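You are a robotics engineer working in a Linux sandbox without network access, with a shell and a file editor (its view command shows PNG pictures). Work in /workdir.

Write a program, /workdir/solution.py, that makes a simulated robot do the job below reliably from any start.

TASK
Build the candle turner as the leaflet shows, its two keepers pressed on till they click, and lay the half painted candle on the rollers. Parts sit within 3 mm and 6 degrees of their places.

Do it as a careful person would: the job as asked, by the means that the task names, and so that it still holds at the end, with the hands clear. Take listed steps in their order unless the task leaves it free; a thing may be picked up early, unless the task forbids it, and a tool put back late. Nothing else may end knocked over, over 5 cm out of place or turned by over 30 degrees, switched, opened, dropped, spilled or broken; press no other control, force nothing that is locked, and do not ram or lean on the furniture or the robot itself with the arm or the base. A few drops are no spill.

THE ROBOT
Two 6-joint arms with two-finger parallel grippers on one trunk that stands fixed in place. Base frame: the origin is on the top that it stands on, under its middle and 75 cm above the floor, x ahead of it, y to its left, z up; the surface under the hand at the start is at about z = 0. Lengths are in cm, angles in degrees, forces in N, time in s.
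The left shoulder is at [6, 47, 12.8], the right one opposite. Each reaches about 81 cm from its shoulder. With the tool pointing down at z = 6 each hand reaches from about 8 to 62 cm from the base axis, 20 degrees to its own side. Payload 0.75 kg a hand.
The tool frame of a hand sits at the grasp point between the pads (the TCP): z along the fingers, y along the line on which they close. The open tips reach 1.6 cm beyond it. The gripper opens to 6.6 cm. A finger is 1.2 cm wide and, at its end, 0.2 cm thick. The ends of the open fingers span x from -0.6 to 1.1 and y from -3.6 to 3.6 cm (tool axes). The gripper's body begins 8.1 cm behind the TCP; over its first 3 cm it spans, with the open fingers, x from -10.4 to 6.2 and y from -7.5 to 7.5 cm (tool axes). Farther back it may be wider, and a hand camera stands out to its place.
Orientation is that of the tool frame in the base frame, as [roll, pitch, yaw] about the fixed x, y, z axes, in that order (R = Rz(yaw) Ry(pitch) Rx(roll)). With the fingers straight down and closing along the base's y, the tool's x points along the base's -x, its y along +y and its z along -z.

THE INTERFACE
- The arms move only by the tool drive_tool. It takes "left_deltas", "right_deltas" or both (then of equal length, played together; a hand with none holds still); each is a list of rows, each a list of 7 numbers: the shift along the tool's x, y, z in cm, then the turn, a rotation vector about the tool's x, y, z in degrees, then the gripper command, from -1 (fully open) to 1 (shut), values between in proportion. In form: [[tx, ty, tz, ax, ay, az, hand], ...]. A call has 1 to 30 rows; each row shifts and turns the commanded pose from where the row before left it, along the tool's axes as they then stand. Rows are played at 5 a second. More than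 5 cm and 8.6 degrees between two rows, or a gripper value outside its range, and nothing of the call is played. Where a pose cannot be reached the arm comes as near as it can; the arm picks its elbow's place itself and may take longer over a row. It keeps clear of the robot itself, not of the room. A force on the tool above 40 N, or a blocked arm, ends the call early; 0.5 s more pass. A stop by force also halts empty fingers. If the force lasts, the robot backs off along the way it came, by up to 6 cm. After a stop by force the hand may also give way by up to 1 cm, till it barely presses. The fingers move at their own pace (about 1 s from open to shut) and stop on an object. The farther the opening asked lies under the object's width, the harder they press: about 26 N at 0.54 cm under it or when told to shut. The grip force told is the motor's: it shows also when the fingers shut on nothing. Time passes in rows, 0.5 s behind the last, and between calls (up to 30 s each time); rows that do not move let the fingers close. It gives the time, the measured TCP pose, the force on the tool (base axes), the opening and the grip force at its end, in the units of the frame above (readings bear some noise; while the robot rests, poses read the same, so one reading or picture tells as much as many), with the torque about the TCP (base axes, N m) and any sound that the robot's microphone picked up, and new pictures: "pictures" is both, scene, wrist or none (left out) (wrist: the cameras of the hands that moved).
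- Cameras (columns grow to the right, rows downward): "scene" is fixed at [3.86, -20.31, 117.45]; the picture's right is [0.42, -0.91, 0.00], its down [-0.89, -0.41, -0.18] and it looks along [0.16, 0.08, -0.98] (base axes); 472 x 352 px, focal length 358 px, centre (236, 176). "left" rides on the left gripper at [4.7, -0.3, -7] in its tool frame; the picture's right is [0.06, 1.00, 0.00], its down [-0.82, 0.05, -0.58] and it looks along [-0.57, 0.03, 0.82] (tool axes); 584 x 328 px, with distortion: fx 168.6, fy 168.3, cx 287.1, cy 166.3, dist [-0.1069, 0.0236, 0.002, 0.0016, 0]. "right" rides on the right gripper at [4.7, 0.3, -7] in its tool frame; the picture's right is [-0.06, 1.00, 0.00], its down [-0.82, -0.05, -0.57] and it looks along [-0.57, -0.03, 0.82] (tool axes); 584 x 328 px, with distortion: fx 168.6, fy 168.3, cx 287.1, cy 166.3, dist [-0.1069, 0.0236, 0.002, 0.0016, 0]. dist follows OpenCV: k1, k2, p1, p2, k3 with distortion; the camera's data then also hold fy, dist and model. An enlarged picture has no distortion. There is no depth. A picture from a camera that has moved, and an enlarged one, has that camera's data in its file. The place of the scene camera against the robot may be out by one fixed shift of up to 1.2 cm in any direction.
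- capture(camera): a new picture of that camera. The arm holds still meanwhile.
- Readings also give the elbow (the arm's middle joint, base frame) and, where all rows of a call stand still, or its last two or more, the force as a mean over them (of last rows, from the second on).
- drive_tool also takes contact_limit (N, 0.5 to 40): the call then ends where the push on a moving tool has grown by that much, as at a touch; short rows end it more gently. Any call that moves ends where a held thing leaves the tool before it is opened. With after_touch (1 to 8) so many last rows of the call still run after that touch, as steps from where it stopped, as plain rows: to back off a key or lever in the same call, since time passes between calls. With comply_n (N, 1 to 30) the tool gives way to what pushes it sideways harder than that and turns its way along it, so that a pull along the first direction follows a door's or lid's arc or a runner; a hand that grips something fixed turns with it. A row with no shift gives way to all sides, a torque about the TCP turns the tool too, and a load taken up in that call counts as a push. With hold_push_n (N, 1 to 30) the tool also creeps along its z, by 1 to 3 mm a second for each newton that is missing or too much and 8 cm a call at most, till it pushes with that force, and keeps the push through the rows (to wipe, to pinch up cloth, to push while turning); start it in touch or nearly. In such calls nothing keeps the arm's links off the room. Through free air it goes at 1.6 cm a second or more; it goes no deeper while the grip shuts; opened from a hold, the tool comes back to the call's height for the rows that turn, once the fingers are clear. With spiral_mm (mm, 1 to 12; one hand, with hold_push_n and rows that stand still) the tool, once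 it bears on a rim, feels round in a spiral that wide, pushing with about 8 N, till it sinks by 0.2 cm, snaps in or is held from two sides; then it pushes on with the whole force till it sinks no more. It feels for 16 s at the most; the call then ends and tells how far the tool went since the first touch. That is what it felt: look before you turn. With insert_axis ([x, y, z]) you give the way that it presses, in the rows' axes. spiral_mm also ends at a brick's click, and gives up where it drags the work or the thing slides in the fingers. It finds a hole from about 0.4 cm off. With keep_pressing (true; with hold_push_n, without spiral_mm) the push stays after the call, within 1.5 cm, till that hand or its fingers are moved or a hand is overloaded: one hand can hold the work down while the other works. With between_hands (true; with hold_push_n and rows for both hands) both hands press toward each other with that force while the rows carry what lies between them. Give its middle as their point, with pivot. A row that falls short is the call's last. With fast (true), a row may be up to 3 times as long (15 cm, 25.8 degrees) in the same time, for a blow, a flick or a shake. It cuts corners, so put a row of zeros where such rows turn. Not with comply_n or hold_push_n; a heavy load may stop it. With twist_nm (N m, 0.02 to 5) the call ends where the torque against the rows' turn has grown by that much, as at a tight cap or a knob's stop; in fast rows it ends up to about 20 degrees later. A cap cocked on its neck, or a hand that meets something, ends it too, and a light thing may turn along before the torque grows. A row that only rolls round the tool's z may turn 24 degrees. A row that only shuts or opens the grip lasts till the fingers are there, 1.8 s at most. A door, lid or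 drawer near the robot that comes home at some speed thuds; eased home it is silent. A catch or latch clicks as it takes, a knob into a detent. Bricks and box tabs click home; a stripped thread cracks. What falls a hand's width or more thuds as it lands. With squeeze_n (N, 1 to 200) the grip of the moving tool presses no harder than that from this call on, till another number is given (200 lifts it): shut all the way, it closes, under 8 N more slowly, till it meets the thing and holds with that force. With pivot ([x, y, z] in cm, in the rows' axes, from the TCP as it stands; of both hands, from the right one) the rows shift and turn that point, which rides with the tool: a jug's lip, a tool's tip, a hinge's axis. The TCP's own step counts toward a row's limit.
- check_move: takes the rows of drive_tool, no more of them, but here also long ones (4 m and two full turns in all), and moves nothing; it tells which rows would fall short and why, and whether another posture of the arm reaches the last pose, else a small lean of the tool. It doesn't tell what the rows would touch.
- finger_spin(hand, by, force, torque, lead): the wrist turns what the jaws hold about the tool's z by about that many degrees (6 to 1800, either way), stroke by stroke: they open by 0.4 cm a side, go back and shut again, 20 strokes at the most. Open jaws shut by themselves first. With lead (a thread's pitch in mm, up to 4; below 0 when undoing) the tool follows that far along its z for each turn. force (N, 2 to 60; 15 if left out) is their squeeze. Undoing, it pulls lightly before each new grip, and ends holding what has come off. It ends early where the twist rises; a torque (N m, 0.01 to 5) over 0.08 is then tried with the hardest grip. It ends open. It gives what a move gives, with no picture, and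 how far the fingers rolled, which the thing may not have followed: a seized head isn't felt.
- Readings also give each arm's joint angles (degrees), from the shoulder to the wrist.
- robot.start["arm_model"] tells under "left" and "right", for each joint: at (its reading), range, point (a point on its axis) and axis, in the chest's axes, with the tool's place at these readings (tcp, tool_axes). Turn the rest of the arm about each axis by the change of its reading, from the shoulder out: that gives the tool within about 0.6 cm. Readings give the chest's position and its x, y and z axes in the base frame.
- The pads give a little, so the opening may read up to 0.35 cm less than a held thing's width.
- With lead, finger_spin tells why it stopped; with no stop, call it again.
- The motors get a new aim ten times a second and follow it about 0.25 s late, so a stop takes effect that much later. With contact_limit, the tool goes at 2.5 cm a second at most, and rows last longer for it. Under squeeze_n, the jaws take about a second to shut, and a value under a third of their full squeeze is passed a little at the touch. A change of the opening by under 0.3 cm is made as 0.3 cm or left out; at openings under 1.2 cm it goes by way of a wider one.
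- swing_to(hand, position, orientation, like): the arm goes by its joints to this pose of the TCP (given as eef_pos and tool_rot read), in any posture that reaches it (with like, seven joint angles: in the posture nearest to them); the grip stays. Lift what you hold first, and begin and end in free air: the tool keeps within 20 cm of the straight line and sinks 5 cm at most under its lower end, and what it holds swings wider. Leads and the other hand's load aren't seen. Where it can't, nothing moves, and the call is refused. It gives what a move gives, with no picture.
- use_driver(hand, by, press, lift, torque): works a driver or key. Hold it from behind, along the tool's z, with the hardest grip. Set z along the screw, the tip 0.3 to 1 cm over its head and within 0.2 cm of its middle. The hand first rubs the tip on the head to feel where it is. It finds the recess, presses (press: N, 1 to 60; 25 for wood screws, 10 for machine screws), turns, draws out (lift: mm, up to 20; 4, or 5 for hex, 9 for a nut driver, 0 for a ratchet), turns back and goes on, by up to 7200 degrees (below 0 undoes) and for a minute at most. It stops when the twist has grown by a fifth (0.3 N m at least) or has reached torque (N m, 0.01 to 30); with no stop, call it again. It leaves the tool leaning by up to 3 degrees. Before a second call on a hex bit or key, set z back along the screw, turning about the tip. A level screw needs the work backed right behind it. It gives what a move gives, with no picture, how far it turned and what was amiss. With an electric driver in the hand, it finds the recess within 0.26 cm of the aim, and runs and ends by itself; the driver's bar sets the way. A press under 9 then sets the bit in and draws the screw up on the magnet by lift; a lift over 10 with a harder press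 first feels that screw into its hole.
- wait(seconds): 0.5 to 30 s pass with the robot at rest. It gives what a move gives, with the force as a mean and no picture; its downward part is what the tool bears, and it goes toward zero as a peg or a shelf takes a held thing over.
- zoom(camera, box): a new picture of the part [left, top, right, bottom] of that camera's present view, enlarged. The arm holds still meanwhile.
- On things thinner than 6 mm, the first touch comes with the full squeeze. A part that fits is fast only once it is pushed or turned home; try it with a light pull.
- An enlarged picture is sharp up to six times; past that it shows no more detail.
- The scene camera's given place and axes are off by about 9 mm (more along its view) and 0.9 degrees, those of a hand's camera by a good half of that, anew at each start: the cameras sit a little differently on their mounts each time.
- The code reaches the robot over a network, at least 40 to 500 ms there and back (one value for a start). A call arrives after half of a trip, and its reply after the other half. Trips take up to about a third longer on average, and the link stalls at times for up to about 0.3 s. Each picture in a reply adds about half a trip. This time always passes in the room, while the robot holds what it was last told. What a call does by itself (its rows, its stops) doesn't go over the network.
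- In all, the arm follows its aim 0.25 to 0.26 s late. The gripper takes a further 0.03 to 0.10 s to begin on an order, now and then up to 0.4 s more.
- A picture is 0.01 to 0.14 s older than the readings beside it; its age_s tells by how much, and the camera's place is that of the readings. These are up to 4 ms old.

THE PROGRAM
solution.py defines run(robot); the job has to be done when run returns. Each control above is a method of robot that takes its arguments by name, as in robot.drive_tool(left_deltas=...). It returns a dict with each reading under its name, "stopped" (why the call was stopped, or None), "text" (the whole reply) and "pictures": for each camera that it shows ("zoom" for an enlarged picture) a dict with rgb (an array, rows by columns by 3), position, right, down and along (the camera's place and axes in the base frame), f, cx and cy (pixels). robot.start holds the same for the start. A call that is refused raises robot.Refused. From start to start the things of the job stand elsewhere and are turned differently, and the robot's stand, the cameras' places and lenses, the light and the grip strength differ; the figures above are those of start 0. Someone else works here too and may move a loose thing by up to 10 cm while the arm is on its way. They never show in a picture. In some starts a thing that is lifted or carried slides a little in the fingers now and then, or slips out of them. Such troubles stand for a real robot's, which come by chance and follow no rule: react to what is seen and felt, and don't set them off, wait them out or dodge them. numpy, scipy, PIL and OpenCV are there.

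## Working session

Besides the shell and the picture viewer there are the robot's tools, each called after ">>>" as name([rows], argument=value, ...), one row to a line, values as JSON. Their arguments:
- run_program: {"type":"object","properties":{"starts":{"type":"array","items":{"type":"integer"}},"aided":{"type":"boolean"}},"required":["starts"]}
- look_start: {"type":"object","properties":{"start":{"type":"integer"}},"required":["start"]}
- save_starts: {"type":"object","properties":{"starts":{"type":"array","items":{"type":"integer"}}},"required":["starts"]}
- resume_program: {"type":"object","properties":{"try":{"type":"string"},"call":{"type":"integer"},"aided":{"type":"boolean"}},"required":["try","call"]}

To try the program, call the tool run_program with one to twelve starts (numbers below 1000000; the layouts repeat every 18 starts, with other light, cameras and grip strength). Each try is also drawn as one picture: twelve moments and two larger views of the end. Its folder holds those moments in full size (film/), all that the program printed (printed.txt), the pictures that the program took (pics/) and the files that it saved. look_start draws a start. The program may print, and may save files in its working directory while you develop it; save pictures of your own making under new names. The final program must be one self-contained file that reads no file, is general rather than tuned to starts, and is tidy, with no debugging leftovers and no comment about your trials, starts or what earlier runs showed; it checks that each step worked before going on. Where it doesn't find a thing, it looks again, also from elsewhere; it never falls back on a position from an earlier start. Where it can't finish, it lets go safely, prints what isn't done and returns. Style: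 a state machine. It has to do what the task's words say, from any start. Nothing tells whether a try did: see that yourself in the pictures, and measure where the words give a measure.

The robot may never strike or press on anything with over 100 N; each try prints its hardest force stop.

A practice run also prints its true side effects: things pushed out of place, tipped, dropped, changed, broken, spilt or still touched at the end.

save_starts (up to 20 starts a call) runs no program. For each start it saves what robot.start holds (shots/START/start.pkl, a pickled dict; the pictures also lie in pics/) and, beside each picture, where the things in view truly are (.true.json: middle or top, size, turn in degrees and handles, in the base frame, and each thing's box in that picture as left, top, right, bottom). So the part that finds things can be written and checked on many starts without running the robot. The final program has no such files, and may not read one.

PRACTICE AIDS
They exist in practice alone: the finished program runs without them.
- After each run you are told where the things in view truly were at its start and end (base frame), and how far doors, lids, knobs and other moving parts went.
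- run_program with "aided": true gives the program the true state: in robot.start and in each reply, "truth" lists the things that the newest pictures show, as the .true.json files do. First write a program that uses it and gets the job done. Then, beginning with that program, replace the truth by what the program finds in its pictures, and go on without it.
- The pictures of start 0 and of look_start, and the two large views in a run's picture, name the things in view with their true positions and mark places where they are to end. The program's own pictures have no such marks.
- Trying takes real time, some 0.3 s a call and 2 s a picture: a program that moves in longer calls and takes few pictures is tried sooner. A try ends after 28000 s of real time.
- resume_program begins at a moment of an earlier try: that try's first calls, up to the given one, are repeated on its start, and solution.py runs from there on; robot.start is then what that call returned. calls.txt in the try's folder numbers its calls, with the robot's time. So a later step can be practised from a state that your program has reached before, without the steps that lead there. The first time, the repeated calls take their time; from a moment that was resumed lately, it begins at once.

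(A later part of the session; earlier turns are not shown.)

```bash
cd /workdir && cat src/e_kin.py src/f_arm.py src/i_plan.py; cat dev.py; cat build.sh tr.sh; cat tmp/tail_drop.py tmp/cfg.py
```

```text
# ----------------------------------------------------------------------------- kinematics


def rot_y(a):
    c, s = np.cos(a), np.sin(a)
    return np.array([[c, 0, s], [0, 1, 0], [-s, 0, c]])


def rot_z(a):
    c, s = np.cos(a), np.sin(a)
    return np.array([[c, -s, 0], [s, c, 0], [0, 0, 1]])


class Linkage:
    """One arm's six joints (radians): waist, shoulder, elbow, forearm roll, wrist, tool roll."""

    def __init__(self, model, chest):
        points = np.array(model["point"], float) + chest
        self.shoulder = points[1]
        self.upper = np.linalg.norm(points[3] - points[1])
        self.fore = np.linalg.norm(points[5] - points[3])
        self.hand = np.linalg.norm(np.array(model["tcp"]) + chest - points[5])
        rise = points[3] - points[1]
        ahead = np.cross(model["axis"][1], EZ)
        self.crank = np.arctan2(rise @ ahead, rise[2]) - model["at"][1] * RAD
        self.range = np.delete(np.array(model["range"], float), 2, 0) * RAD

    def chain(self, q):
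        """The tool's pose, and each joint's axis and a point on it."""
        waist = rot_z(q[0])
        elbow = self.shoulder + waist @ rot_y(q[1] + self.crank)[:, 2] * self.upper
        fore = waist @ rot_y(q[1] + q[2]) @ rot_z(q[3])
        wrist = elbow + fore[:, 2] * self.fore
        R = fore @ rot_y(q[4]) @ rot_z(q[5])
        axes = np.array([EZ, waist[:, 1], waist[:, 1], fore[:, 2], fore[:, 1], R[:, 2]])
        points = np.array([self.shoulder, self.shoulder, elbow, wrist, wrist, wrist])
        return pose(wrist + R[:, 2] * self.hand, R), axes, points

    def tool(self, q):
        return self.chain(q)[0]

    def joints(self, T):
        """The joints for one pose or many, with the elbow up and the wrist bent down."""
        d = T[..., :3, 3] - T[..., :3, 2] * self.hand - self.shoulder
        x, y, z = np.moveaxis(d, -1, 0)
        a, b = self.upper, self.fore
        bend = np.arccos(np.clip(((d * d).sum(-1) - a * a - b * b) / (2 * a * b), -1, 1))
        lean = np.arctan2(np.hypot(x, y), z) - np.arctan2(b * np.sin(bend), a + b * np.cos(bend))
        waist = np.arctan2(y, x)
        c, s, cp, sp = np.cos(waist), np.sin(waist), np.cos(lean + bend), np.sin(lean + bend)
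        fore = np.stack([np.stack(v, -1) for v in ((c * cp, s * cp, -sp), (-s, c, 0 * c), (c * sp, s * sp, cp))], -2)
        W = fore @ T[..., :3, :3]
        return np.stack([waist, lean - self.crank, bend + self.crank, np.arctan2(W[..., 1, 2], W[..., 0, 2]),
                         np.arccos(np.clip(W[..., 2, 2], -1, 1)), np.arctan2(W[..., 2, 1], -W[..., 2, 0])], -1)

    def margin(self, T):
        """Degrees by which poses stay clear of the joints' ends and of stretched postures."""
        q = self.joints(T)
        low = np.maximum(self.range[:, 0], [-np.pi, -np.pi, self.crank + 15 * RAD, -115 * RAD, 10 * RAD, -np.pi])
        high = np.minimum(self.range[:, 1], [np.pi, np.pi, np.pi, 115 * RAD, np.pi, np.pi])
        return np.minimum(q - low, high - q).min(-1) / RAD


# ----------------------------------------------------------------------------- an arm

# By how much each joint trails its aim: through friction, friction under load, and the load itself.
FRICTION = np.array([0.15, 0.08, 0.44, 0.13, 0.2, 0.18]) * RAD
LOAD_FRICTION = np.array([0.0, 0.6, 0.0, 0.0, 0.0, 0.0]) * RAD
DROOP = np.array([0.0, 0.94, 0.47, 0.45, 0.45, 0.0]) * RAD
GIVE = np.array([1.3, 0.22, 0.25, 4.0, 1.5, 4.0]) * RAD  # and how far it gives to one N m


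class Arm:
    """One arm. Its poses are true ones in the kit's frame, unless they are called read or aim.

    What lies between the readings and the truth (the camera's mount, the joints' offsets and
    sag, the stand's place) is learnt from pictures with a Kalman filter.
    """

    def __init__(self, robot, side):
        self.robot, self.side = robot, side
        start = robot.start
        self.links = Linkage(start["arm_model"][side], np.array(start["chest position"]))
        self.clicks = 0
        self.note(start)
        self.frame = start["pictures"][side]
        self.given_mount = inv(self.read) @ camera_pose(self.frame)
        self.mount, self.stand = self.given_mount.copy(), np.eye(4)
        self.offset, self.sag = np.zeros(6), np.zeros(6)
        self.doubt = np.diag(np.r_[[0.6] * 3, [0.5 * RAD] * 3, np.array([1, 1, 1, 3, 3, 3]) * RAD,
                                   1.3, 1.3, 0.3, np.array([0.3, 0.3, 0.7, 0.01, 0.4, 0.4, 0.6, 0.6, 0.01]) * RAD] ** 2)
        self.drift = np.diag(np.r_[[0] * 6, [0.03 * RAD] * 6, [0.015] * 3, [0] * 9] ** 2)
        self.aim, self.synced = self.read.copy(), False
        self.heading, self.bias = np.zeros(6), np.zeros((2, 6))
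        self.jaw, self.barred = OPEN, []
        self.cast = np.zeros(2)
        self.park = tool_pose((26, 52 if side == "left" else -52, 25), 0)

    def note(self, reply):
        s = self.side
        R = Rotation.from_euler("xyz", reply[s + "_tool_rot"], degrees=True).as_matrix()
        self.read = pose(reply[s + "_eef_pos"], R)
        self.opening, self.force = reply[s + "_gripper_width"], np.array(reply[s + "_contact_force"])
        self.clicks += any(word in reply["text"].partition("heard:")[2] for word in ("snap", "click"))
        return reply

    # ---- from readings to the truth and back

    def load(self, q):
        """The weight that each joint bears, in proportion."""
        T, axes, points = self.links.chain(q)
        hand = (points[4] + T[:3, 3]) / 2
        lever = hand - points
        lever[1:3] += 0.7 * ((points[2] + points[4]) / 2 - points[1:3])
        return (np.cross(lever, -EZ) * axes).sum(1) / [1, 60, 40, 10, 10, 10]

    def true(self, q):
        return self.stand @ self.links.tool(q + self.offset + self.sag * self.load(q))

    def joints_for(self, T):
        q = self.links.joints(inv(self.stand) @ T) - self.offset
        return q - self.sag * self.load(q)

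    def margin(self, T):
        return self.links.margin(inv(self.stand) @ T)

    @property
    def q(self):
        return self.links.joints(self.read)

    @property
    def tool(self):
        return self.true(self.q)

    @property
    def shoulder(self):
        return apply(self.stand, self.links.shoulder)

    def limbs(self):
        """Rough bodies for the upper arm, the forearm and the hand."""
        T, _, points = self.links.chain(self.q)
        ends = apply(self.stand, [*points[1:4], T[:3, 3]])
        return [Body(Shape(rod("unknown", 2, (-3, np.linalg.norm(b - a)), 5, lines=False)),
                     pose(a, Rotation.align_vectors([b - a], [EZ])[0].as_matrix())) for a, b in zip(ends, ends[1:])]

    def sensitivity(self):
        """How the camera's pose changes with each thing that is learnt."""
        q, T = self.q, self.tool
        eye, R = apply(T, self.mount[:3, 3]), T[:3, :3]
        _, axes, points = self.links.chain(q + self.offset)
        axes, points = axes @ self.stand[:3, :3].T, apply(self.stand, points)
        joints = np.r_[np.cross(axes, eye - points).T, axes.T]
        stand = np.eye(6)
        stand[:3, 3:] = np.cross(np.eye(3), eye - self.shoulder).T
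        return np.c_[np.kron(np.eye(2), R), joints, stand, joints * self.load(q)]

    def learn(self, J, spread, correction, covariance):
        gain = self.doubt @ J.T @ np.linalg.inv(spread)
        step = gain @ correction
        self.doubt = self.doubt - gain @ (spread - covariance) @ gain.T + self.drift
        self.mount = nudged(self.mount, step[:6], self.mount[:3, 3])
        self.offset, self.sag = self.offset + step[6:12], self.sag + step[18:]
        self.stand = nudged(self.stand, step[12:18], self.shoulder)

    # ---- pictures

    def picture(self, zoom=1.0, at=None):
        """A picture, enlarged round the point `at`."""
        p = self.frame
        size = np.array(p["rgb"].shape[1::-1], float)
        middle = size / 2
        if at is not None:
            d = apply(inv(self.tool @ self.mount), at)
            xy = np.clip(d[:2] / max(d[2], 1.0), -1.5, 1.5)
            middle = [p["cx"], p["cy"]] + p["f"] * xy * (1 - 0.08 * min(xy @ xy, 2))
        half = size / zoom / 2
        middle = np.clip(middle, half, size - half)
        box = [int(round(v)) for v in (*(middle - half), *(middle + half))]
        picture = self.robot.zoom(camera=self.side, box=box)["pictures"]["zoom"]
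        self.read = camera_pose(picture) @ inv(self.given_mount)
        view = View(picture, self.tool @ self.mount)
        view.cast, view.limbs = self.cast, [Body(finger_shape(self.opening), inv(self.mount))]
        return view

    def find_mount(self):
        """Learns from the open fingers' outline how the camera sits on the hand; true if that is clear."""
        view = self.picture(1.6, self.tool[:3, 3])
        fingers, view.limbs = view.riders, []
        J = self.sensitivity() * (np.arange(len(self.doubt)) < 6)
        spread = J @ self.doubt @ J.T + np.diag([0.01] * 3 + [0.03 * RAD] * 3) ** 2
        fits = [match([view], fingers, [Body(BACKDROP, self.tool)], spread, view.eye, True, (60, 14, 8, 4),
                      guess=np.r_[depth * view.T[:3, 2], 0, 0, 0]) for depth in np.arange(-1.5, 2.6, 0.5)]
        fit = max(fits, key=lambda f: f.found)
        if fit.found > 0.8:
            self.learn(J, spread, gap(inv(fit.move) @ view.T, view.T), fit.covariance)
        return fit.found > 0.8

    def calibrate(self, view, targets, others):
        """Matches bodies whose places are known. If they show, corrects the view and learns from it."""
        J = self.sensitivity()
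        spread = J @ self.doubt @ J.T + np.diag([0.035] * 3 + [0.1 * RAD] * 3) ** 2
        sigma = np.sqrt(np.diag(spread))
        pixels = 2.5 * view.f * (sigma[3:].max() + sigma[:3].max() / 15)
        reach = [r for r in (50, 24, 14) if r < 2 * pixels] + [8, 4]
        fit = match([view], targets, others, spread, view.eye, True, reach)
        if fit.found < 0.62:
            guess = rough_move(view, others, spread + np.diag([0.2] * 3 + [0.6 * RAD] * 3) ** 2)
            again = match([view], targets, others, spread, view.eye, True, (14, 8, 4), guess)
            fit = prefer([fit, again], 0.05)
        view.sure, view.astray = fit.found > 0.5 and fit.count > 25, fit.found < 0.45 and fit.count > 80
        if view.sure:
            T = inv(fit.move) @ view.T
            self.learn(J, spread, gap(T, view.T), fit.covariance)
            view.T = T

    def move_frame(self, T):
        """Goes over to a kit's frame that has been found anew; T leads there from the old one."""
        self.stand = T @ self.stand
        self.doubt[12:18, 12:18] += np.diag([0.3, 0.3, 0, 0, 0, 0.3 * RAD]) ** 2

    # ---- moves

    def within_reach(self, T):
        """The pose, drawn toward the shoulder as far as it takes to keep the elbow well bent."""
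        inward = unit((self.shoulder - T[:3, 3]) * [1, 1, 0])
        while self.joints_for(T)[2] < self.links.crank + 24 * RAD and (self.shoulder - T[:3, 3]) @ inward > 30:
            T = shifted(T, 0.2 * inward)
        return T

    def reaches(self, T):
        """Whether the tool can get down to a pose. Near the robot's own body that has to be asked."""
        room = STAND.distance(apply(inv(self.stand) @ T, PALM)).min()
        if room < 3.5 or any(angle(T, B) < 12 and np.linalg.norm(gap(T, B)[:3]) < 2 for B in self.barred):
            return False
        if room > 9:
            return True
        above = shifted(T, 12 * EZ)
        path = self.route(self.tool, above, 10)[-20:] + self.route(above, T, 8)
        path += [self.joints_for(shifted(T, 0.7 * d)) for d in (EX, EY, -EX, -EY, -EZ)]
        poses = [self.aim] + [self.links.tool(q) for q in path]
        rows = [row(A, B, -1.0) for A, B in zip(poses, poses[1:])]
        try:
            return "fall short" not in self.robot.check_move(**{self.side + "_deltas": rows})["text"]
        except self.robot.Refused:
            return False

    def drive(self, poses, **options):
        """Plays rows that take the aim through the poses (given as read)."""
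        hand = float(np.clip(1 - 2 * self.jaw / OPEN, -1, 1))
        rows = []
        for T in poses:
            d = gap(T, self.aim)
            n = int(max(np.linalg.norm(d[:3]) / 4.8, np.linalg.norm(d[3:]) / RAD / 8.3)) + 1
            start = self.aim
            for i in range(n):
                goal = blend(start, T, (i + 1) / n)
                rows.append(row(self.aim, goal, hand))
                self.aim = goal
        for i in range(0, len(rows), 30):
            reply = self.note(self.robot.drive_tool(**{self.side + "_deltas": rows[i:i + 30]}, **options))
            if reply["stopped"]:
                break
        astray = np.abs(self.links.joints(self.aim) - self.q).max() > 7 * RAD
        if reply["stopped"] or "hold_push_n" in options or astray:
            self.aim, self.synced = self.links.tool(self.q + self.lag(self.q, 0)), False
        return reply

    def lag(self, q, heading):
        """How far the joints rest behind their aim after moving in the given directions."""
        share, load = (1 + heading) / 2, self.load(q)
        friction = (FRICTION + LOAD_FRICTION * np.abs(load)) * heading
        return friction - DROOP * load + (1 - share) * self.bias[0] + share * self.bias[1]

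    def sync(self):
        """Gives the arm an absolute aim, since a stop leaves the present one in doubt."""
        T = self.links.tool(self.q + self.lag(self.q, 0))
        angles = Rotation.from_matrix(T[:3, :3]).as_euler("xyz", degrees=True)
        try:
            self.note(self.robot.swing_to(hand=self.side, position=T[:3, 3].tolist(), orientation=angles.tolist()))
        except self.robot.Refused:
            return
        self.aim, self.synced, self.heading, self.bias = T, True, np.zeros(6), np.zeros((2, 6))

    def follow(self, path, free=True, **options):
        """Takes the joints along a path of readings, making up for their friction.

        What a move through free air falls short by is added to the next one.
        """
        last = self.q
        far = np.abs(path[-1] - last).max() > 8 * RAD
        self.bias *= 0.3 if far else 1.0
        aims = []
        for q in path:
            self.heading = np.clip(self.heading + (q - last) / (0.04 * RAD), -1, 1)
            aims.append(self.links.tool(q + self.lag(q, self.heading)))
            last = q
        reply = self.drive(aims, **options)
        if free and not reply["stopped"]:
            short = np.clip(last - self.q, -0.6 * RAD, 0.6 * RAD) * (0.4 if far else 0.7)
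            self.bias += short * np.array([self.heading < -0.9, self.heading > 0.9])
            self.bias = np.clip(self.bias, -0.8 * RAD, 0.8 * RAD)
        return reply

    def route(self, start, goal, pace):
        """Readings from one pose to another: straight if it is near, else round by the joints."""
        q0, q1 = self.joints_for(start), self.joints_for(goal)
        d = gap(goal, start)
        near = np.linalg.norm(d[:3]) < 16 and np.linalg.norm(d[3:]) < 20 * RAD
        length = max(np.linalg.norm(d[:3]), np.linalg.norm(d[3:]) / RAD / 2, np.abs(q1 - q0).max() / RAD / 2.5)
< truncated lines 310-365 >
... = tools.copy()
    above[..., 2, 3] += 7
    margin = np.minimum(arm.margin(tools), arm.margin(above) + 5)
    tilt = np.arccos(np.clip(-tools[..., 2, 2], -1, 1)) / RAD
    roll = arm.links.joints(inv(arm.stand) @ tools)[..., 5]
    cost = (tilt / 30) ** 2 + (np.maximum(25 - margin, 0) / 15) ** 2 + 0.04 * roll ** 2
    return np.where((margin > 4) & (tilt < 58) & (np.abs(tools[..., 2, 1]) < 0.35), cost, np.inf)


def room_for(tool, openings, bodies, load):
    """Whether a hand can come down to a pose round its load, with its fingers at any of the openings."""
    lifts = np.array([0, 1, 2.5, 5])[:, None, None] * EZ
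    fingers = (apply(tool, finger_points(*openings)) + lifts).reshape(-1, 3)
    return clearance(fingers, bodies) > 0.1 and clearance(apply(tool, PALM), [*bodies, load]) > 0.6


def holds(kind, T, arms):
    """All ways in which the arms could pinch a part that lies at T."""
    for (point, axis, width, drawback), side in itertools.product(kind.grips, SIDES):
        y = side * T[:3, :3] @ axis
        if abs(y[2]) < 0.33:
            z = unit(y * y[2] - EZ)
            tools = np.array([pose(apply(T, point), np.c_[np.cross(y, z), y, z] @ turn(EY, lean)) @ pose(-PINCH)
                              for lean in np.arange(-52.5, 53, 7.5)])
            for arm in arms:
                for tool, cost in zip(tools, strain(arm, tools)):
                    if cost < np.inf:
                        yield Hold(arm, inv(tool) @ T, axis, width, cost + drawback)


def room_to_open(hold, kind, T, bodies):
    """By how much the fingers can let go of a part at T; 0 if they have no room at all."""
    tool, load = hold.tool_for(T), Body(kind.shape, T)
    spreads = [s for s in (1.6, 1.2, 0.8, 0.1) if hold.width + s <= OPEN]
    return next((s for s in spreads if room_for(tool, [hold.width + s], bodies, load)), 0)


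def opening_for(hold, kind, T, bodies):
    """The opening with which the fingers come down round a part at T and nothing else; 0 if there is none."""
    tool, load = hold.tool_for(T), Body(kind.shape, T)
    openings = (min(hold.width + extra, OPEN) for extra in (1.8, 1.2, 0.7))
    opening = next((o for o in openings if room_for(tool, np.linspace(hold.width, o, 3), bodies, load)), 0)
    return opening if opening and hold.arm.reaches(tool) else 0


def transfers(kind, T, targets, drawbacks, arms, bodies, release):
    """The ways to take a part from T to one of the targets, as (cost, hold, target), best first."""
    options = list(holds(kind, T, arms))
    if not options or not len(targets):
        return
    targets = np.array(targets)
    costs = np.array([h.cost + drawbacks + strain(h.arm, h.tool_for(targets)) for h in options])
    for _ in range(1000):
        i, j = np.unravel_index(costs.argmin(), costs.shape)
        cost, hold, target = costs[i, j], options[i], targets[j]
        if cost == np.inf:
            return
        costs[i, j] = np.inf
        if hold.opening is None:
            hold.opening = opening_for(hold, kind, T, bodies)
        if not hold.opening:
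            costs[i] = np.inf
        elif (room_to_open(hold, kind, shifted(target, release * EZ), bodies)
              and hold.arm.reaches(hold.tool_for(target))):
            yield cost, hold, target


def resting_places(kind, T, turns, bodies, arm):
    """Poses on clear parts of the board that are so many quarter turns from upright, and their drawbacks."""
    ups = [up for up, n in kind.stances if n == turns]
    raised = [Body(Shape(*[s for s in b.shape.filled if s.corners[:, 2].max() > 1 or b.shape is not BOARD]), b.T)
              for b in bodies]
    targets = [S for bed in kind.beds for S in kind.alike(bed)
               if kind.spin is EY and clearance(apply(bed, kind.hull), [b for b in bodies if b.shape is not BOARD]) > 1]
    drawbacks = [-2.0] * len(targets)
    for x, y in itertools.product(np.arange(-13, 15, 3.0), np.arange(-34, 35, 3.0)):
        spot = np.array([x, y, BOARD_TOP])
        room = clearance(spot[None] + 0.2 * EZ, raised)
        ease = strain(arm, tool_pose(spot + 3 * EZ)[None])[0]
        if room < 3.5 or ease == np.inf or np.linalg.norm(spot - arm.shoulder) < 25:
            continue
        for up, yaw in itertools.product(ups, range(0, 360, 360 if kind.spin is EZ and turns != 1 else 30)):
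            S = stance_pose(up, yaw)
            S = shifted(S, spot - apply(S, kind.shape.centre) * [1, 1, 0] - apply(S, kind.shape.corners).min(0) * EZ)
            if room > kind.shape.size + 1.5 or clearance(apply(S, kind.hull), raised) > 1.5:
                more = kind.alike(S) if up[2] < 0.5 or kind.spin is EZ else [S]
                targets += more
                drawbacks += [ease + 4 / room + np.linalg.norm(spot - T[:3, 3]) / 40
                              + max(abs(x - 0.5) - 11, 0) / 3] * len(more)
    return targets, np.array(drawbacks)


def plan(step, T, arms, bodies):
    """How to move a part on from T: (hold, target, whether that is its seat), or None.

    The right hand does the fitting. A part that it can't take well as it lies is first set
    down at a better place.
    """
    kind, fitter = step.kind, arms["right"]

    def direct(T):
        seats = kind.alike(step.seat)
        return next(transfers(kind, T, seats, 0, [fitter], bodies, step.drop + 0.2), (np.inf, None, None))

    def relays(T, turns):
        return transfers(kind, T, *resting_places(kind, T, turns, bodies, fitter), arms.values(), bodies, 0.1)

    turns = kind.turns(T)
    cost, hold, seat = (np.inf, None, None) if turns else direct(T)
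    good = 1.0 if step.on else 4.0
    if cost > good:
        for _, relay, place in itertools.islice(relays(T, max(turns - 1, 0)), 25):
            if turns > 1 or direct(place)[0] < min(cost - 0.5, 2 * good):
                return relay, place, False
    if turns:
        for _, relay, place in itertools.islice(relays(T, turns), 10):
            if next(relays(place, turns - 1), None):
                return relay, place, False
    return (hold, seat, True) if hold else None




# ---- dev only
import pickle as _pk, time as _time, traceback as _tb, sys as _sys
np.set_printoptions(suppress=True,linewidth=200,precision=2)
_T=[None];_out=[];SNAP=True
def say(*a):
    t=_T[0];_out.append('%3d %4.0f '%(len(t.log)-1,t.t)+' '.join(str(x) for x in a))
class Tap:
    def __init__(s,robot):
        s._r=robot;s.start=robot.start;s.Refused=robot.Refused;s.log=[('start',{},s._strip(robot.start))];s.extra=[];s.t=0
    def _strip(s,r):
        r=dict(r);r['pictures']={k:{a:b for a,b in p.items() if a!='rgb'} for k,p in r.get('pictures',{}).items()};return r
    def __getattr__(s,name):
        f=getattr(s._r,name)
        def call(**k):
            try: r=f(**k)
            except s.Refused as e:
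                s.log.append((name,k,str(e)));say('REFUSED',name,e);raise
            s.log.append((name,k,s._strip(r)));s.t=r.get('time_s',s.t)
            if name!='zoom' and brief(r): say('   !',brief(r))
            return r
        return call
    def save(s): _pk.dump((s.log,s.extra),open('log.pkl','wb'));open('trace.txt','w').write('\n'.join(_out)+'\n')
def brief(reply):
    keep=[l for l in reply['text'].split('\n') if not l.startswith(('left_','right_','chest','time_s','left joints','right joints'))]
    return ' | '.join(keep)
def fmt(d): return '%s %s'%(d[:3].round(2),(d[3:]/RAD).round(1))
def draw(view,targets,others=(),scale=2,img=None,col=(0,255,0)):
    if img is None: img=cv2.resize(view.rgb[:,:,::-1],None,fx=scale,fy=scale,interpolation=cv2.INTER_CUBIC).copy()
    o=Outline(view,targets,others,spacing=4,limit=3000)
    for uv,pl in zip(o.uv,o.plain):
        p=((uv+.5)*scale-.5)*16
        cv2.circle(img,(int(p[0]),int(p[1])),12,(0,255,255) if pl else col,-1,cv2.LINE_AA,4)
    return img
def snap(v,targets,others=(),tag=''):
    if SNAP: cv2.imwrite('ov%03d_%s.jpg'%(len(_T[0].log)-1,tag),draw(v,targets,others,scale=1.5),[1,80])
def _wrap(owner,name):
    def deco(g):
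        f=owner[name] if isinstance(owner,dict) else getattr(owner,name)
        def w(*a,**k): return g(f,*a,**k)
        w.__name__=name
        if isinstance(owner,dict): owner[name]=w
        else: setattr(owner,name,w)
    return deco
_last={};_ev=[]
def pdesc(T): return 'None' if T is None else '%s r%s'%(T[:3,3].round(2),(rotvec(T)/RAD).round(0))
for _n in [n for n in 'set_up survey reorient choose find prepare approach grasp set_down put_back bring lay insert check recover finish press review inspect'.split() if hasattr(Builder,n)]:
    def _g(f,s,_n=_n):
        say('==',_n,s.step.name if s.step else '', 'tries %d'%s.step.tries if s.step and s.step.tries else '');return f(s)
    _wrap(Builder,_n)(_g)
@_wrap(globals(),'match')
def _(f,*a,**k):
    r=f(*a,**k);_last['fit']=r;_last.get('all',[]).append(r);return r
@_wrap(globals(),'plan')
def _(f,step,T,*a):
    r=f(step,T,*a)
    if r: 
        G=r[0].tool_for(T);say('  plan',r[0].arm.side,pdesc(T),'tilt %.0f w%.1f open %.1f'%(np.arccos(-G[2,2])/RAD,r[0].width,r[0].opening),'seat' if r[2] else pdesc(r[1]))
    return r
@_wrap(globals(),'search')
def _(f,part,*a,**k):
    kind=part.kind;_last['insearch']=1;r=f(part,*a,**k);_last['insearch']=0;say('  search',NAMES[kind],'%.2f'%r[1],pdesc(r[0]),vs(kind,r[0]) if r[0] is not None else '');return r
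@_wrap(globals(),'refine')
def _(f,kind,T,views,bodies,*a,**k):
    r=f(kind,T,views,bodies,*a,**k)
    if not _last.get('insearch'): say('  refine %.2f'%r[1],fmt(gap(r[0],T,kind.shape.centre)),pdesc(r[0]),vs(kind,r[0]));snap(views[-1],[Body(kind.shape,r[0])],bodies,'refine')
    return r
@_wrap(Arm,'calibrate')
def _(f,s,v,*a,**k):
    T=v.T;r=f(s,v,*a,**k);say('  cal %.2f %d'%(_last['fit'].found,_last['fit'].count),fmt(gap(v.T,T)),'' if v.sure else 'FAILED');return r
@_wrap(Arm,'find_mount')
def _(f,s):
    T=s.mount;_last['all']=[];r=f(s);say('  mount',r,np.array([x.found for x in _last.pop('all')]),fmt(gap(s.mount,T)));return r
@_wrap(Arm,'move')
def _(f,s,*g,**k):
    r=f(s,*g,**k);say('  move',s.side[0],s.tool[:3,3].round(1),fmt(gap(s.tool,g[-1],PINCH)),'w%.2f'%s.opening,s.force.round(0));return r
@_wrap(Arm,'grip')
def _(f,s,*g,**k):
    r=f(s,*g,**k);say('  grip w%.2f'%s.opening,r[s.side+'_finger_force']);return r
@_wrap(Builder,'feel_load')
def _(f,s,v,*a):
    g=s.hold.grip;r=f(s,v,*a);tool=v.T@inv(s.arm.mount)
    say('  load %.2f'%r,fmt(gap(s.hold.grip,g,apply(inv(g),PINCH))),'vs target',fmt(gap(s.load.T,s.target)),vs(s.part.kind,tool@s.hold.grip))
    dump(s,'load',v,grip=g,after=s.hold.grip,truth=truth(s.part.kind,tool@s.hold.grip),margin=a[0])
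    l,v.load=v.load,[];snap(v,[Body(s.part.shape,tool@s.hold.grip)]+s.others(),[],'load');v.load=l;return r
@_wrap(Builder,'find_seat')
def _(f,s,v):
    f(s,v);say('  base %.2f'%_last['fit'].found,fmt(gap(s.base.T,np.eye(4))))
@_wrap(Builder,'find_pins')
def _(f,s,v):
    T=s.target;f(s,v);say('  pins %.2f %d'%(_last['fit'].found,_last['fit'].count),fmt(gap(s.target,T)));snap(v,[s.step.on.part],s.others(),'pins')
@_wrap(Arm,'push')
def _(f,s,goal,force):
    r=f(s,goal,force);b=_last['b'];say('  pushed',force,fmt(gap(s.tool,goal,TIP)),'load',fmt(gap(b.load.T,b.target)) if b.holding else '',s.force.round(0));return r
NAMES={POST:'end post',PLAIN_ROLLER:'plain roller',DRIVE_ROLLER:'drive roller',KEEPER:'axle keeper',REST:'hand rest',POT:'lacquer pot',CANDLE:'half painted candle'}
def truth(kind,T):
    r=_T[0].log[-1][2];tr=r.get('truth') if isinstance(r,dict) else None
    if tr and _last['b'].step is None and 1: tr=_T[0].start['truth']+tr
    if not tr: return None
    tr=tr if isinstance(tr,list) else tr['things']
    st=_T[0].start['truth'];st=st if isinstance(st,list) else st['things']
    bs=[t for t in tr+st if t['name']=='turner kit board']
    if bs: _last['B']=np.array(bs[0]['centre'])*[1,1,0]-[.5,0,0]
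    if 'B' not in _last: return None
    B=_last['B']
    c=apply(T,kind.shape.centre);ts=[t for t in tr if t['name']==NAMES[kind]]
    if not ts: return None
    t=min(ts,key=lambda t:np.linalg.norm(t['centre']-B-c));return dict(t,centre=t['centre']-B)
def vs(kind,T):
    t=truth(kind,T)
    if not t: return ''
    z=apply(T,kind.shape.corners)[:,2]
    return ' ERR %s z%s tilt %s'%((apply(T,kind.shape.centre)-t['centre']).round(2),(np.array([z.min(),z.max()])-t['foot_top_z']).round(1),t['tilt'])
def dump(s,tag,v,**k):
    _T[0].extra.append(dict(k,tag=tag,call=len(_T[0].log)-1,T=v.T,cast=v.cast,mount=s.arm.mount,opening=s.arm.opening,step=s.steps.index(s.step),part=s.parts.index(s.part),parts=[p.T for p in s.parts],base=s.base.T,stand=s.stand.T,target=s.target,tries=s.step.tries))
@_wrap(Builder,'miss')
def _(f,s,T):
    r=f(s,T);say('  miss %.2f %.2f %.1f'%r,'fit %.2f'%_last['fit'].found,vs(s.part.kind,T));return r
@_wrap(Builder,'retry')
def _(f,s,st,*a):
    if _sys._getframe(2).f_code.co_name!='set_down': _ev.append('%s:%s'%(s.step.name,st.__name__))
    return f(s,st,*a)
@_wrap(Builder,'look')
def _(f,s,*a,**k):
    v=f(s,*a,**k);_last['view']=v
    if s.part is not None: dump(s,'look',v,holding=s.holding)
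    return v
def run(robot):
    t=_T[0]=Tap(robot)
    try: _last['b']=Builder(t);_last['b'].run()
    except Exception: say(_tb.format_exc());print(_tb.format_exc()[-600:])
    finally: t.save();print('retries',_ev)
#!/bin/bash
# usage: build.sh [dev [tail]]   (no argument: the final program)
cd /workdir; if [ -z "$1" ]; then cat src/*.py > solution.py; else shift; cat src/*.py dev.py "$@" > solution.py; fi
python3 -m py_compile solution.py
#!/bin/bash
# tr.sh RUN FROM_PATTERN [LINES]
grep -v " cal " runs/$1/trace.txt | grep -A${3:-25} -m1 -- "$2" | cut -c1-230 | sed 's/  */ /g; s/\[ /[/g; s/ \]/]/g'


# drops parts on purpose; ONLY = words in the step names, LAST = number of steps run
_dice=[None];_dropped={}
def _drop(s,f):
    say('DROP',s.step.name,f,pdesc(s.load.T));_ev.append('DROP %s %.2f'%(s.step.name,f));_dropped[s.step.name]=None
    s.arm.grip(s.hold.width+1.2,rows=4);s.arm.grip(0,rows=3);s.check_hold()
_tr=Builder.travel
def _t(s,goal):
    if _dice[0] is None: _dice[0]=np.random.default_rng(int(_T[0].start['pictures']['scene']['rgb'].sum())+SEED)
    if s.holding and s.step.name not in _dropped and any(w in s.step.name for w in ONLY):
        _dropped[s.step.name]=f=_dice[0].choice(WHEN) if _dice[0].random()<P_DROP else None
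        if f is not None and f<=1:
            a=s.arm.tool
            if f: _tr(s,goal if f==1 else shifted(blend(a,goal,f),(max(a[2,3],goal[2,3])-blend(a,goal,f)[2,3]+0.5)*EZ))
            _drop(s,f)
    return _tr(s,goal)
Builder.travel=_t
_dn=Builder.down_to
def _d(s,*a,**k):
    r=_dn(s,*a,**k)
    if _dropped.get(s.step.name)==2: _drop(s,2)
    return r
Builder.down_to=_d
_ch=Builder.choose
def _c(s):
    r=_ch(s)
    return s.finish if s.step is not None and s.steps.index(s.step)>=LAST else r
_c.__name__='choose';Builder.choose=_c
SEED=0;P_DROP=1;ONLY=['keeper'];LAST=6;WHEN=[0.3,0.5,0.7,0.85,1,1]
```

```bash
cd /workdir && sed -n 215,290p src/f_arm.py; sed -n 1,30p src/i_plan.py
```

```text
        try:
            self.note(self.robot.swing_to(hand=self.side, position=T[:3, 3].tolist(), orientation=angles.tolist()))
        except self.robot.Refused:
            return
        self.aim, self.synced, self.heading, self.bias = T, True, np.zeros(6), np.zeros((2, 6))

    def follow(self, path, free=True, **options):
        """Takes the joints along a path of readings, making up for their friction.

        What a move through free air falls short by is added to the next one.
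        """
        last = self.q
        far = np.abs(path[-1] - last).max() > 8 * RAD
        self.bias *= 0.3 if far else 1.0
        aims = []
        for q in path:
            self.heading = np.clip(self.heading + (q - last) / (0.04 * RAD), -1, 1)
            aims.append(self.links.tool(q + self.lag(q, self.heading)))
            last = q
        reply = self.drive(aims, **options)
        if free and not reply["stopped"]:
            short = np.clip(last - self.q, -0.6 * RAD, 0.6 * RAD) * (0.4 if far else 0.7)
            self.bias += short * np.array([self.heading < -0.9, self.heading > 0.9])
            self.bias = np.clip(self.bias, -0.8 * RAD, 0.8 * RAD)
        return reply

    def route(self, start, goal, pace):
        """Readings from one pose to another: straight if it is near, else round by the joints."""
        q0, q1 = self.joints_for(start), self.joints_for(goal)
        d = gap(goal, start)
        near = np.linalg.norm(d[:3]) < 16 and np.linalg.norm(d[3:]) < 20 * RAD
        length = max(np.linalg.norm(d[:3]), np.linalg.norm(d[3:]) / RAD / 2, np.abs(q1 - q0).max() / RAD / 2.5)
        n = int(length / pace * 1.2) + 1 + (length > pace)
        t = np.arange(1, n + 1) / n
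        t = t - 0.12 * np.sin(2 * np.pi * t) * (np.abs(t - 0.5) * 2) ** 0.5
        if near:
            return [self.joints_for(blend(start, goal, s)) for s in t]
        poses = [self.true(q0 + (q1 - q0) * s) for s in t]
        for T, s in zip(poses, t):
            T[2, 3] = max(T[2, 3], start[2, 3] + d[2] * s)
        return [self.joints_for(T) for T in poses]

    def move(self, *goals, pace=3.0, **options):
        path, start = [], self.tool
        for goal in goals:
            path += self.route(start, goal, pace)
            start = goal
        return self.follow(path, **options)

    def push(self, goal, force):
        """Pushes straight down at a pose, making up for the way that the joints give."""
        q = self.joints_for(goal)
        T, axes, points = self.links.chain(q)
        give = GIVE * (np.cross(axes, apply(T, TIP) - points) @ (-force * EZ)) / 100
        return self.follow([q + share * give for share in (0.75, 1, 1, 1)], free=False)

    def grip(self, opening, rows=2, **options):
        self.jaw = min(opening, OPEN)
        return self.drive([self.aim] * rows, **options)


def row(start, goal, hand):
    step = inv(start) @ goal
    return [*map(float, step[:3, 3]), *map(float, rotvec(step) / RAD), hand]


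def tool_pose(p, yaw=0.0, lean=0.0):
    """Fingers down, turned by yaw about the vertical; the tips lean ahead by `lean`."""
    return pose(p, turn(EZ, yaw) @ np.diag([-1.0, 1.0, -1.0]) @ turn(EY, -lean))


# ----------------------------------------------------------------------------- planning a grasp


class Hold:
    """A way to hold a part: `grip` is its pose in the tool's frame."""

    def __init__(self, arm, grip, axis, width, cost):
        self.arm, self.grip, self.axis, self.width, self.cost = arm, grip, axis, width, cost
        self.opening = None

    def tool_for(self, T):
        return T @ inv(self.grip)


def strain(arm, tools):
    """How awkward poses of the tool are for an arm; infinite if it can't work there."""
    above = tools.copy()
    above[..., 2, 3] += 7
    margin = np.minimum(arm.margin(tools), arm.margin(above) + 5)
    tilt = np.arccos(np.clip(-tools[..., 2, 2], -1, 1)) / RAD
    roll = arm.links.joints(inv(arm.stand) @ tools)[..., 5]
    cost = (tilt / 30) ** 2 + (np.maximum(25 - margin, 0) / 15) ** 2 + 0.04 * roll ** 2
    return np.where((margin > 4) & (tilt < 58) & (np.abs(tools[..., 2, 1]) < 0.35), cost, np.inf)


def room_for(tool, openings, bodies, load):
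    """Whether a hand can come down to a pose round its load, with its fingers at any of the openings."""
    lifts = np.array([0, 1, 2.5, 5])[:, None, None] * EZ
    fingers = (apply(tool, finger_points(*openings)) + lifts).reshape(-1, 3)
    return clearance(fingers, bodies) > 0.1 and clearance(apply(tool, PALM), [*bodies, load]) > 0.6
```

```bash
cd /workdir && ls runs | grep 027; cat replay.py | head -60; ./tr.sh 027_start129 "DROP" 70
```

```text
027_start122
027_start123
027_start124
027_start125
027_start126
027_start127
027_start128
027_start129
"""python3 replay.py RUN_DIR [upto]: replays a run's replies to the present code, in tmp/replay."""
import sys,os,glob,pickle,shutil,numpy as np
from PIL import Image
class End(BaseException): pass
class Fake:
    class Refused(Exception): pass
    def __init__(s,d,upto=10**9):
        s.d=os.path.abspath(d);s.log=pickle.load(open(d+'/log.pkl','rb'))[0];s.i=0;s.upto=upto;s.files=dict(zip([i for i,l in enumerate(s.log) if l[0]=='zoom'],sorted(glob.glob(s.d+'/pics/*_zoom.png'),key=lambda f:int(os.path.basename(f).split('_')[0]))));s.start=s.fill(0)
    def fill(s,i):
        r=dict(s.log[i][2]);r['pictures']={k:dict(p,rgb=np.array(Image.open(s.files[i] if i else '%s/pics/000_%s.png'%(s.d,k)).convert('RGB'))) for k,p in r['pictures'].items()};return r
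    def __getattr__(s,name):
        def call(**k):
            s.i+=1
            if s.i>=min(len(s.log),s.upto) or s.log[s.i][0]!=name: raise End('call %d: %s'%(s.i,name))
            if isinstance(s.log[s.i][2],str): raise s.Refused(s.log[s.i][2])
            return s.fill(s.i)
        return call
def code(own=None):
    g={};exec(compile(open(own).read() if own else ''.join(open(f).read() for f in sorted(glob.glob('/workdir/src/*.py'))+['/workdir/dev.py']),'sol','exec'),g);return g
if __name__=='__main__':
    r=Fake(sys.argv[1],int(sys.argv[2]) if len(sys.argv)>2 else 10**9);g=code()
    shutil.rmtree('/workdir/tmp/replay',ignore_errors=True);os.makedirs('/workdir/tmp/replay');os.chdir('/workdir/tmp/replay')
    try: g['run'](r)
    except End as e: print('ended',e)
146 252 DROP right keeper 0.5 [5.89 -20.46 11.02] r[-0. -1. 159.]
147 254 ! heard: thud
147 254 grip w2.82 0.1
148 256 grip w0.00 15.7
148 256 == recover right keeper 
149 258 grip w6.60 0.0
150 260 move r [6. -20.6 18.5] [0.03 0.01 0.19] [0. -0.2 0.4] w6.60 [2. 0. -5.]
150 260 == find right keeper 
151 260 search axle keeper 1.87 [4.86 -21.26 0.9] r[-0. -0. -177.] ERR [-0.04 0.04 -0.] z[-0. 0.] tilt 90
151 260 == choose right keeper 
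151 260 == prepare right keeper 
151 260 plan right [4.86 -21.26 0.9] r[-0. -0. -177.] tilt 0 w1.6 open 3.4 seat
151 260 == approach right keeper 
152 265 move r [5.2 -21.3 10.3] [-0.03 -0.03 0.2] [-0.2 -0.2 0.3] w6.60 [2. 1. 3.]
153 265 refine 0.86 [0.01 -0.08 -0.] [0. 0. 2.5] [4.87 -21.34 0.9] r[-0. 0. -174.] ERR [-0.03 -0.04 -0.] z[-0. -0.] tilt 90
154 267 move r [5.2 -21.4 5.6] [-0.05 -0.07 0.04] [0.1 -0.1 -0.2] w3.41 [-3. -0. 2.]
155 267 refine 0.88 [0.02 -0. -0.] [0. 0.1 0.1] [4.88 -21.34 0.89] r[-0. 0. -174.] ERR [-0.01 -0.04 -0.01] z[-0. 0.] tilt 90
156 270 move r [5.4 -21.3 3.2] [0.1 -0.01 0.11] [-0. -0. -0.1] w3.41 [1. 1. 4.]
156 270 == grasp right keeper 
157 271 grip w1.52 22.0
158 273 move r [5.4 -21.3 5.8] [0.09 0.03 0.17] [-0.1 0.1 0.2] w1.52 [1. 0. -6.]
158 273 == bring right keeper 
159 276 move r [1.9 -11.6 12.6] [-0.06 -0.08 0.1] [0. 0.1 0.1] w1.52 [-8. -6. -2.]
160 276 load 0.87 [-0.07 -0.02 0.1] [-0. 0.6 -0.1] vs target [-0. -3.07 2.68] [-0.1 0.6 0.2] ERR [-0.01 0.01 -0.12] z[-0.2 -0.1] tilt 90
160 276 base 0.75 [0.03 -0.02 -0.] [-0. -0. 0.]
160 276 pins 0.56 101 [-0.01 0.01 -0.] [-0.1 -0. -0.1]
161 278 move r [2. -8.5 11.7] [0.1 -0.01 0.12] [-0.2 0.1 -0.2] w1.52 [-6. -4. 0.]
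162 278 load 0.83 [0. -0.01 0.] [-0. 0. -0.] vs target [0.07 0.02 1.77] [-0.2 -0. -0.3] ERR [-0.01 0. -0.13] z[-0. -0.1] tilt 90
163 280 move r [2. -8.3 11.3] [0.13 0.15 0.09] [0.1 -0.4 0.] w1.52 [2. 1. 3.]
164 282 move r [1.9 -8.5 11.1] [0.03 0. 0.02] [0.1 0. 0.1] w1.52 [-0. 1. 2.]
164 282 == insert right keeper 
165 284 move r [2. -8.3 10.6] [0.09 0.2 0.41] [0.4 -0.3 0.] w1.52 [4. 3. 14.]
166 285 pushed 5 [0.18 0.27 0.46] [0.7 -0.6 0.1] load [0.13 0.16 0.66] [0.5 -0.4 0.] [0. -0. 14.]
167 285 load 0.70 [0. -0. 0.] [0. 0. -0.] vs target [0.14 0.14 0.67] [0.4 -0.4 -0.] ERR [0.05 -0.08 -0.14] z[-0.2 -0.1] tilt 90
167 285 miss 0.18 0.67 0.6 fit 0.76 ERR [0.05 -0.08 -0.13] z[-0.2 -0.1] tilt 90
168 287 move r [1.9 -8.4 11.4] [-0.07 -0.05 -0.03] [-0.1 0.2 0.2] w1.52 [1. 2. -5.]
168 287 == bring right keeper tries 1
169 289 move r [1.8 -11.5 13.] [-0.1 0.02 0.09] [0.1 -0.1 0.1] w1.52 [9. 8. -1.]
170 290 move r [1.8 -11.4 12.7] [-0.12 0.03 0.06] [-0. 0. 0.1] w1.52 [0. -0. 4.]
171 290 load 0.87 [-0.01 0.01 0.05] [-0. 0.2 -0.] vs target [-0.1 -2.96 2.67] [-0.1 0.2 0.1] ERR [0.02 -0.05 -0.22] z[-0.1 -0.2] tilt 90
171 290 base 0.78 [0.03 -0.02 0.] [-0. -0. 0.]
171 290 pins 0.58 102 [-0. 0.02 -0.] [-0.2 0. -0.1]
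172 293 move r [1.8 -8.5 11.6] [-0.04 -0.07 -0.06] [0.1 0.2 0.1] w1.52 [-8. -7. -2.]
173 293 load 0.80 [0. -0.01 0.] [0. 0. -0.] vs target [-0.05 -0.08 1.63] [-0. 0.2 0.1] ERR [-0.02 -0.08 -0.17] z[-0.2 -0.2] tilt 90
174 295 move r [1.9 -8.4 11.2] [-0.01 0.07 -0.01] [-0.2 -0. -0.1] w1.52 [-2. -2. 1.]
175 296 move r [2. -8.4 11.1] [0.14 0.02 -0.04] [-0. -0.3 -0.1] w1.52 [8. 7. -1.]
176 297 move r [1.9 -8.5 11.] [0.05 -0.07 -0.05] [-0.1 -0.1 -0.1] w1.52 [9. 8. 1.]
177 298 move r [1.9 -8.6 11.] [-0.01 -0.1 -0.01] [-0. -0.1 0.2] w1.52 [10. 8. 0.]
178 299 move r [1.8 -8.5 11.] [-0.06 -0.01 0.06] [0.3 0. 0.1] w1.52 [-6. -5. 0.]
178 299 == insert right keeper tries 1
179 300 move r [1.9 -8.3 10.6] [-0. 0.16 0.38] [0.5 -0.2 0.1] w1.52 [1. 2. 10.]
180 302 pushed 5 [-0. 0.24 0.42] [0.5 -0.4 0.1] load [0. 0.15 0.62] [0.3 -0.3 0.1] [-3. -1. 15.]
181 302 load 0.76 [0. -0. 0.] [0. 0. -0.] vs target [0. 0.15 0.61] [0.2 -0.3 0.1] ERR [0.03 -0.05 -0.19] z[-0.2 -0.2] tilt 90
181 302 miss 0.18 0.61 0.3 fit 0.80 ERR [0.03 -0.04 -0.19] z[-0.2 -0.2] tilt 90
182 304 move r [1.9 -8.4 11.5] [-0.01 -0.05 -0.02] [0.2 -0.1 -0.3] w1.52 [1. 1. -6.]
182 304 == bring right keeper tries 2
183 306 move r [1.8 -11.3 13.] [-0.05 0.16 0.05] [0.1 0.1 -0.1] w1.52 [10. 8. 0.]
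184 307 move r [1.8 -11.4 12.7] [-0.09 0.06 0.05] [0.1 0. -0.2] w1.52 [6. 5. 2.]
185 307 load 0.88 [-0. 0.01 0.] [-0. -0. -0.] vs target [-0.11 -2.92 2.73] [0.1 0. -0.1] ERR [0.02 -0. -0.17] z[-0.2 -0.2] tilt 90
185 307 base 0.82 [0.03 -0.02 -0.] [-0. -0. 0.]
185 307 pins 0.57 103 [0.01 0.05 -0.] [-0.4 0.1 -0.]
186 310 move r [1.9 -8.3 11.8] [-0. 0.1 0.1] [-0. -0.2 -0.1] w1.52 [-7. -6. -2.]
187 310 load 0.79 [0. -0.01 0.] [-0. 0. -0.] vs target [0. 0.09 1.79] [-0.1 -0.3 -0.1] ERR [0.05 -0.08 -0.21] z[-0.1 -0.2] tilt 89
188 312 move r [2. -8.5 11.2] [0.07 -0.09 -0.04] [0.1 0. 0.] w1.52 [1. 0. 4.]
189 313 move r [1.9 -8.5 11.1] [0.04 -0.07 -0.01] [0.1 0. -0.] w1.52 [1. 0. 3.]
190 314 move r [1.9 -8.4 10.9] [-0.04 0.02 -0.08] [-0.1 0.3 -0.1] w1.52 [-0. -1. 2.]
190 314 == insert right keeper tries 2
191 315 move r [1.9 -8.3 10.6] [0.03 0.16 0.35] [0.2 -0.1 0.2] w1.52 [1. 4. 13.]
192 317 pushed 5 [0.04 0.27 0.4] [0.5 -0.4 0.2] load [0.03 0.18 0.6] [0.4 -0.4 0.1] [2. 1. 17.]
193 334 ! the right tool went since the first touch: [0.08, -0.28, -0.07]
195 337 move r [2. -8.3 10.5] [0.1 0.14 0.43] [0.3 -0.5 -0.6] w1.52 [1. 1. 13.]
```

```bash
cd /workdir && cat tmp/t_roll.py; cat tmp/keepers.py; cat tmp/loads.py; cat tmp/t_show.py
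```

```text
import sys;sys.path.insert(0,'/workdir/tmp')
from keepers import *
import re
s=''.join(open(f).read() for f in sorted(glob.glob('/workdir/src/*.py'))).replace("    middle = pose(KEEPER.shape.centre)\n","    middle = pose(KEEPER.shape.centre)\n    globals()['SC']=[(round((T @ middle @ pose(R=turn(EX, a)) @ inv(middle))[2,2]),round(float(showing(T @ middle @ pose(R=turn(EX, a)) @ inv(middle))),3)) for a in range(0, 360, 90)]\n")
g={};exec(s,g);globals().update({k:v for k,v in g.items() if not k.startswith('__')})
ground=Ground([Body(BOARD,np.eye(4)),Body(BASE,np.eye(4))])
for pat in sys.argv[1:]:
  m=[]
  for d,e,v,others,r in views(g,pat):
    T=e['parts'][e['part']]
    if T[2,3]>3: continue
    T,found=refine(KEEPER,T,[v],others,ground,0.4)
    if found<0.55: continue
    S=true_roll(T,v);sc=g['SC'];mg=max(x for u,x in sc if u>0.5)-max(x for u,x in sc if u<0.5);m.append(mg)
    if mg<0.015: print(d[-8:],e['call'],'%.2f'%found,sc)
  print(pat,len(m),np.percentile(m,[0,5,50]))
"""Collects close views of lying keepers from logged runs."""
import sys,glob,pickle,numpy as np
sys.path.insert(0,'/workdir')
import replay
def views(g,pattern,kind='KEEPER',limit=99):
    for d in sorted(glob.glob('/workdir/runs/'+pattern))[:limit]:
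        try: f=replay.Fake(d);extra=pickle.load(open(d+'/log.pkl','rb'))[1]
        except Exception as e: continue
        steps=g['leaflet']()
        for e in extra:
            if e['tag']=='look' and not e['holding'] and steps[e['part']].kind is g[kind] and e['parts'][e['part']] is not None:
                if e['call'] not in f.files: continue
                r=f.fill(e['call']);v=g['View'](r['pictures']['zoom'],e['T']);v.cast=e['cast']
                v.limbs=[g['Body'](g['finger_shape'](e['opening']),g['inv'](e['mount']))]
                others=[g['Body'](g['BOARD'],np.eye(4)),g['Body'](g['BASE'],e['base'])]+[g['Body'](s.kind.shape,T) for i,(s,T) in enumerate(zip(steps,e['parts'])) if T is not None and i!=e['part']]
                yield d,e,v,others,r
def src():
    g={};exec(compile(''.join(open(f).read() for f in sorted(glob.glob('/workdir/src/*.py'))),'sol','exec'),g);return g
"""in-hand dumps: items(run) yields (builder-like, view, dump)"""
import sys,os,pickle,glob;sys.path.insert(0,'/workdir')
import replay,numpy as np,cv2
def program():
    g={};exec(compile(''.join(open(f).read() for f in sorted(glob.glob('/workdir/src/*.py'))),'sol','exec'),g);return g
g=program();globals().update({k:v for k,v in g.items() if not k.startswith('__') and k!='run'})
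np.set_printoptions(suppress=True,linewidth=200,precision=2)
def draw(view,targets,others=(),scale=2,img=None,col=(0,255,0)):
    if img is None: img=cv2.resize(view.rgb[:,:,::-1],None,fx=scale,fy=scale,interpolation=cv2.INTER_CUBIC).copy()
    o=Outline(view,targets,others,spacing=4,limit=3000)
    for uv,pl in zip(o.uv,o.plain):
        p=((uv+.5)*scale-.5)*16
        cv2.circle(img,(int(p[0]),int(p[1])),12,(0,255,255) if pl else col,-1,cv2.LINE_AA,4)
    return img
class O: pass
def items(run,tag='load'):
    d='/workdir/runs/'+run;r=replay.Fake(d);ex=pickle.load(open(d+'/log.pkl','rb'))[1]
    for e in ex:
        if e['tag']!=tag: continue
        def make(e=e):
            v=View(r.fill(e['call'])['pictures']['zoom'],e['T']);v.cast=e['cast']
            b=Builder.__new__(Builder);b.steps=leaflet();b.parts=[Part(s.kind) for s in b.steps]
            for p,T in zip(b.parts,e['parts']): p.T=T
            b.base=Body(BASE,e['base']);b.kit=[Body(BOARD,np.eye(4)),b.base];b.stand=Body(STAND,e['stand'])
            b.step=b.steps[e['step']];b.part=b.parts[e['part']];b.holding=tag=='load' or e.get('holding');b.target=e['target']
            b.arm=O();b.arm.mount=e['mount'];b.arm.tool=v.T@inv(e['mount']);b.arm.opening=e['opening']
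            b.hold=O();b.hold.grip=e.get('grip');v.limbs=[Body(finger_shape(e['opening']),inv(e['mount']))]
            return b,v
        yield e,make
from loads import *
ims=[]
for a in sys.argv[1:]:
    run,call=a.split(':')
    for e,make in items(run):
        if e['call']==int(call):
            b,v=make();sh=b.part.shape;T0=b.arm.tool@b.hold.grip
            f=b.feel_load(v,e.get('margin',0.04));T=b.arm.tool@b.hold.grip;v.load=[]
            im=draw(v,[Body(sh,T0)],b.others(),1.3,col=(0,0,255));im=draw(v,[Body(sh,T)],b.others(),1.3,im)
            cv2.putText(im,a,(5,15),0,0.5,(0,255,255));ims.append(im);print(a,f,e['margin'],gap(T,T0,sh.centre)[:3],gap(T,T0)[3:]/RAD)
ims+=[0*ims[0]]*(len(ims)%2)
H=min(i.shape[0] for i in ims);W=min(i.shape[1] for i in ims)
cv2.imwrite('m.png',np.vstack([np.hstack([i[:H,:W] for i in ims[k:k+2]]) for k in range(0,len(ims),2)]))
```

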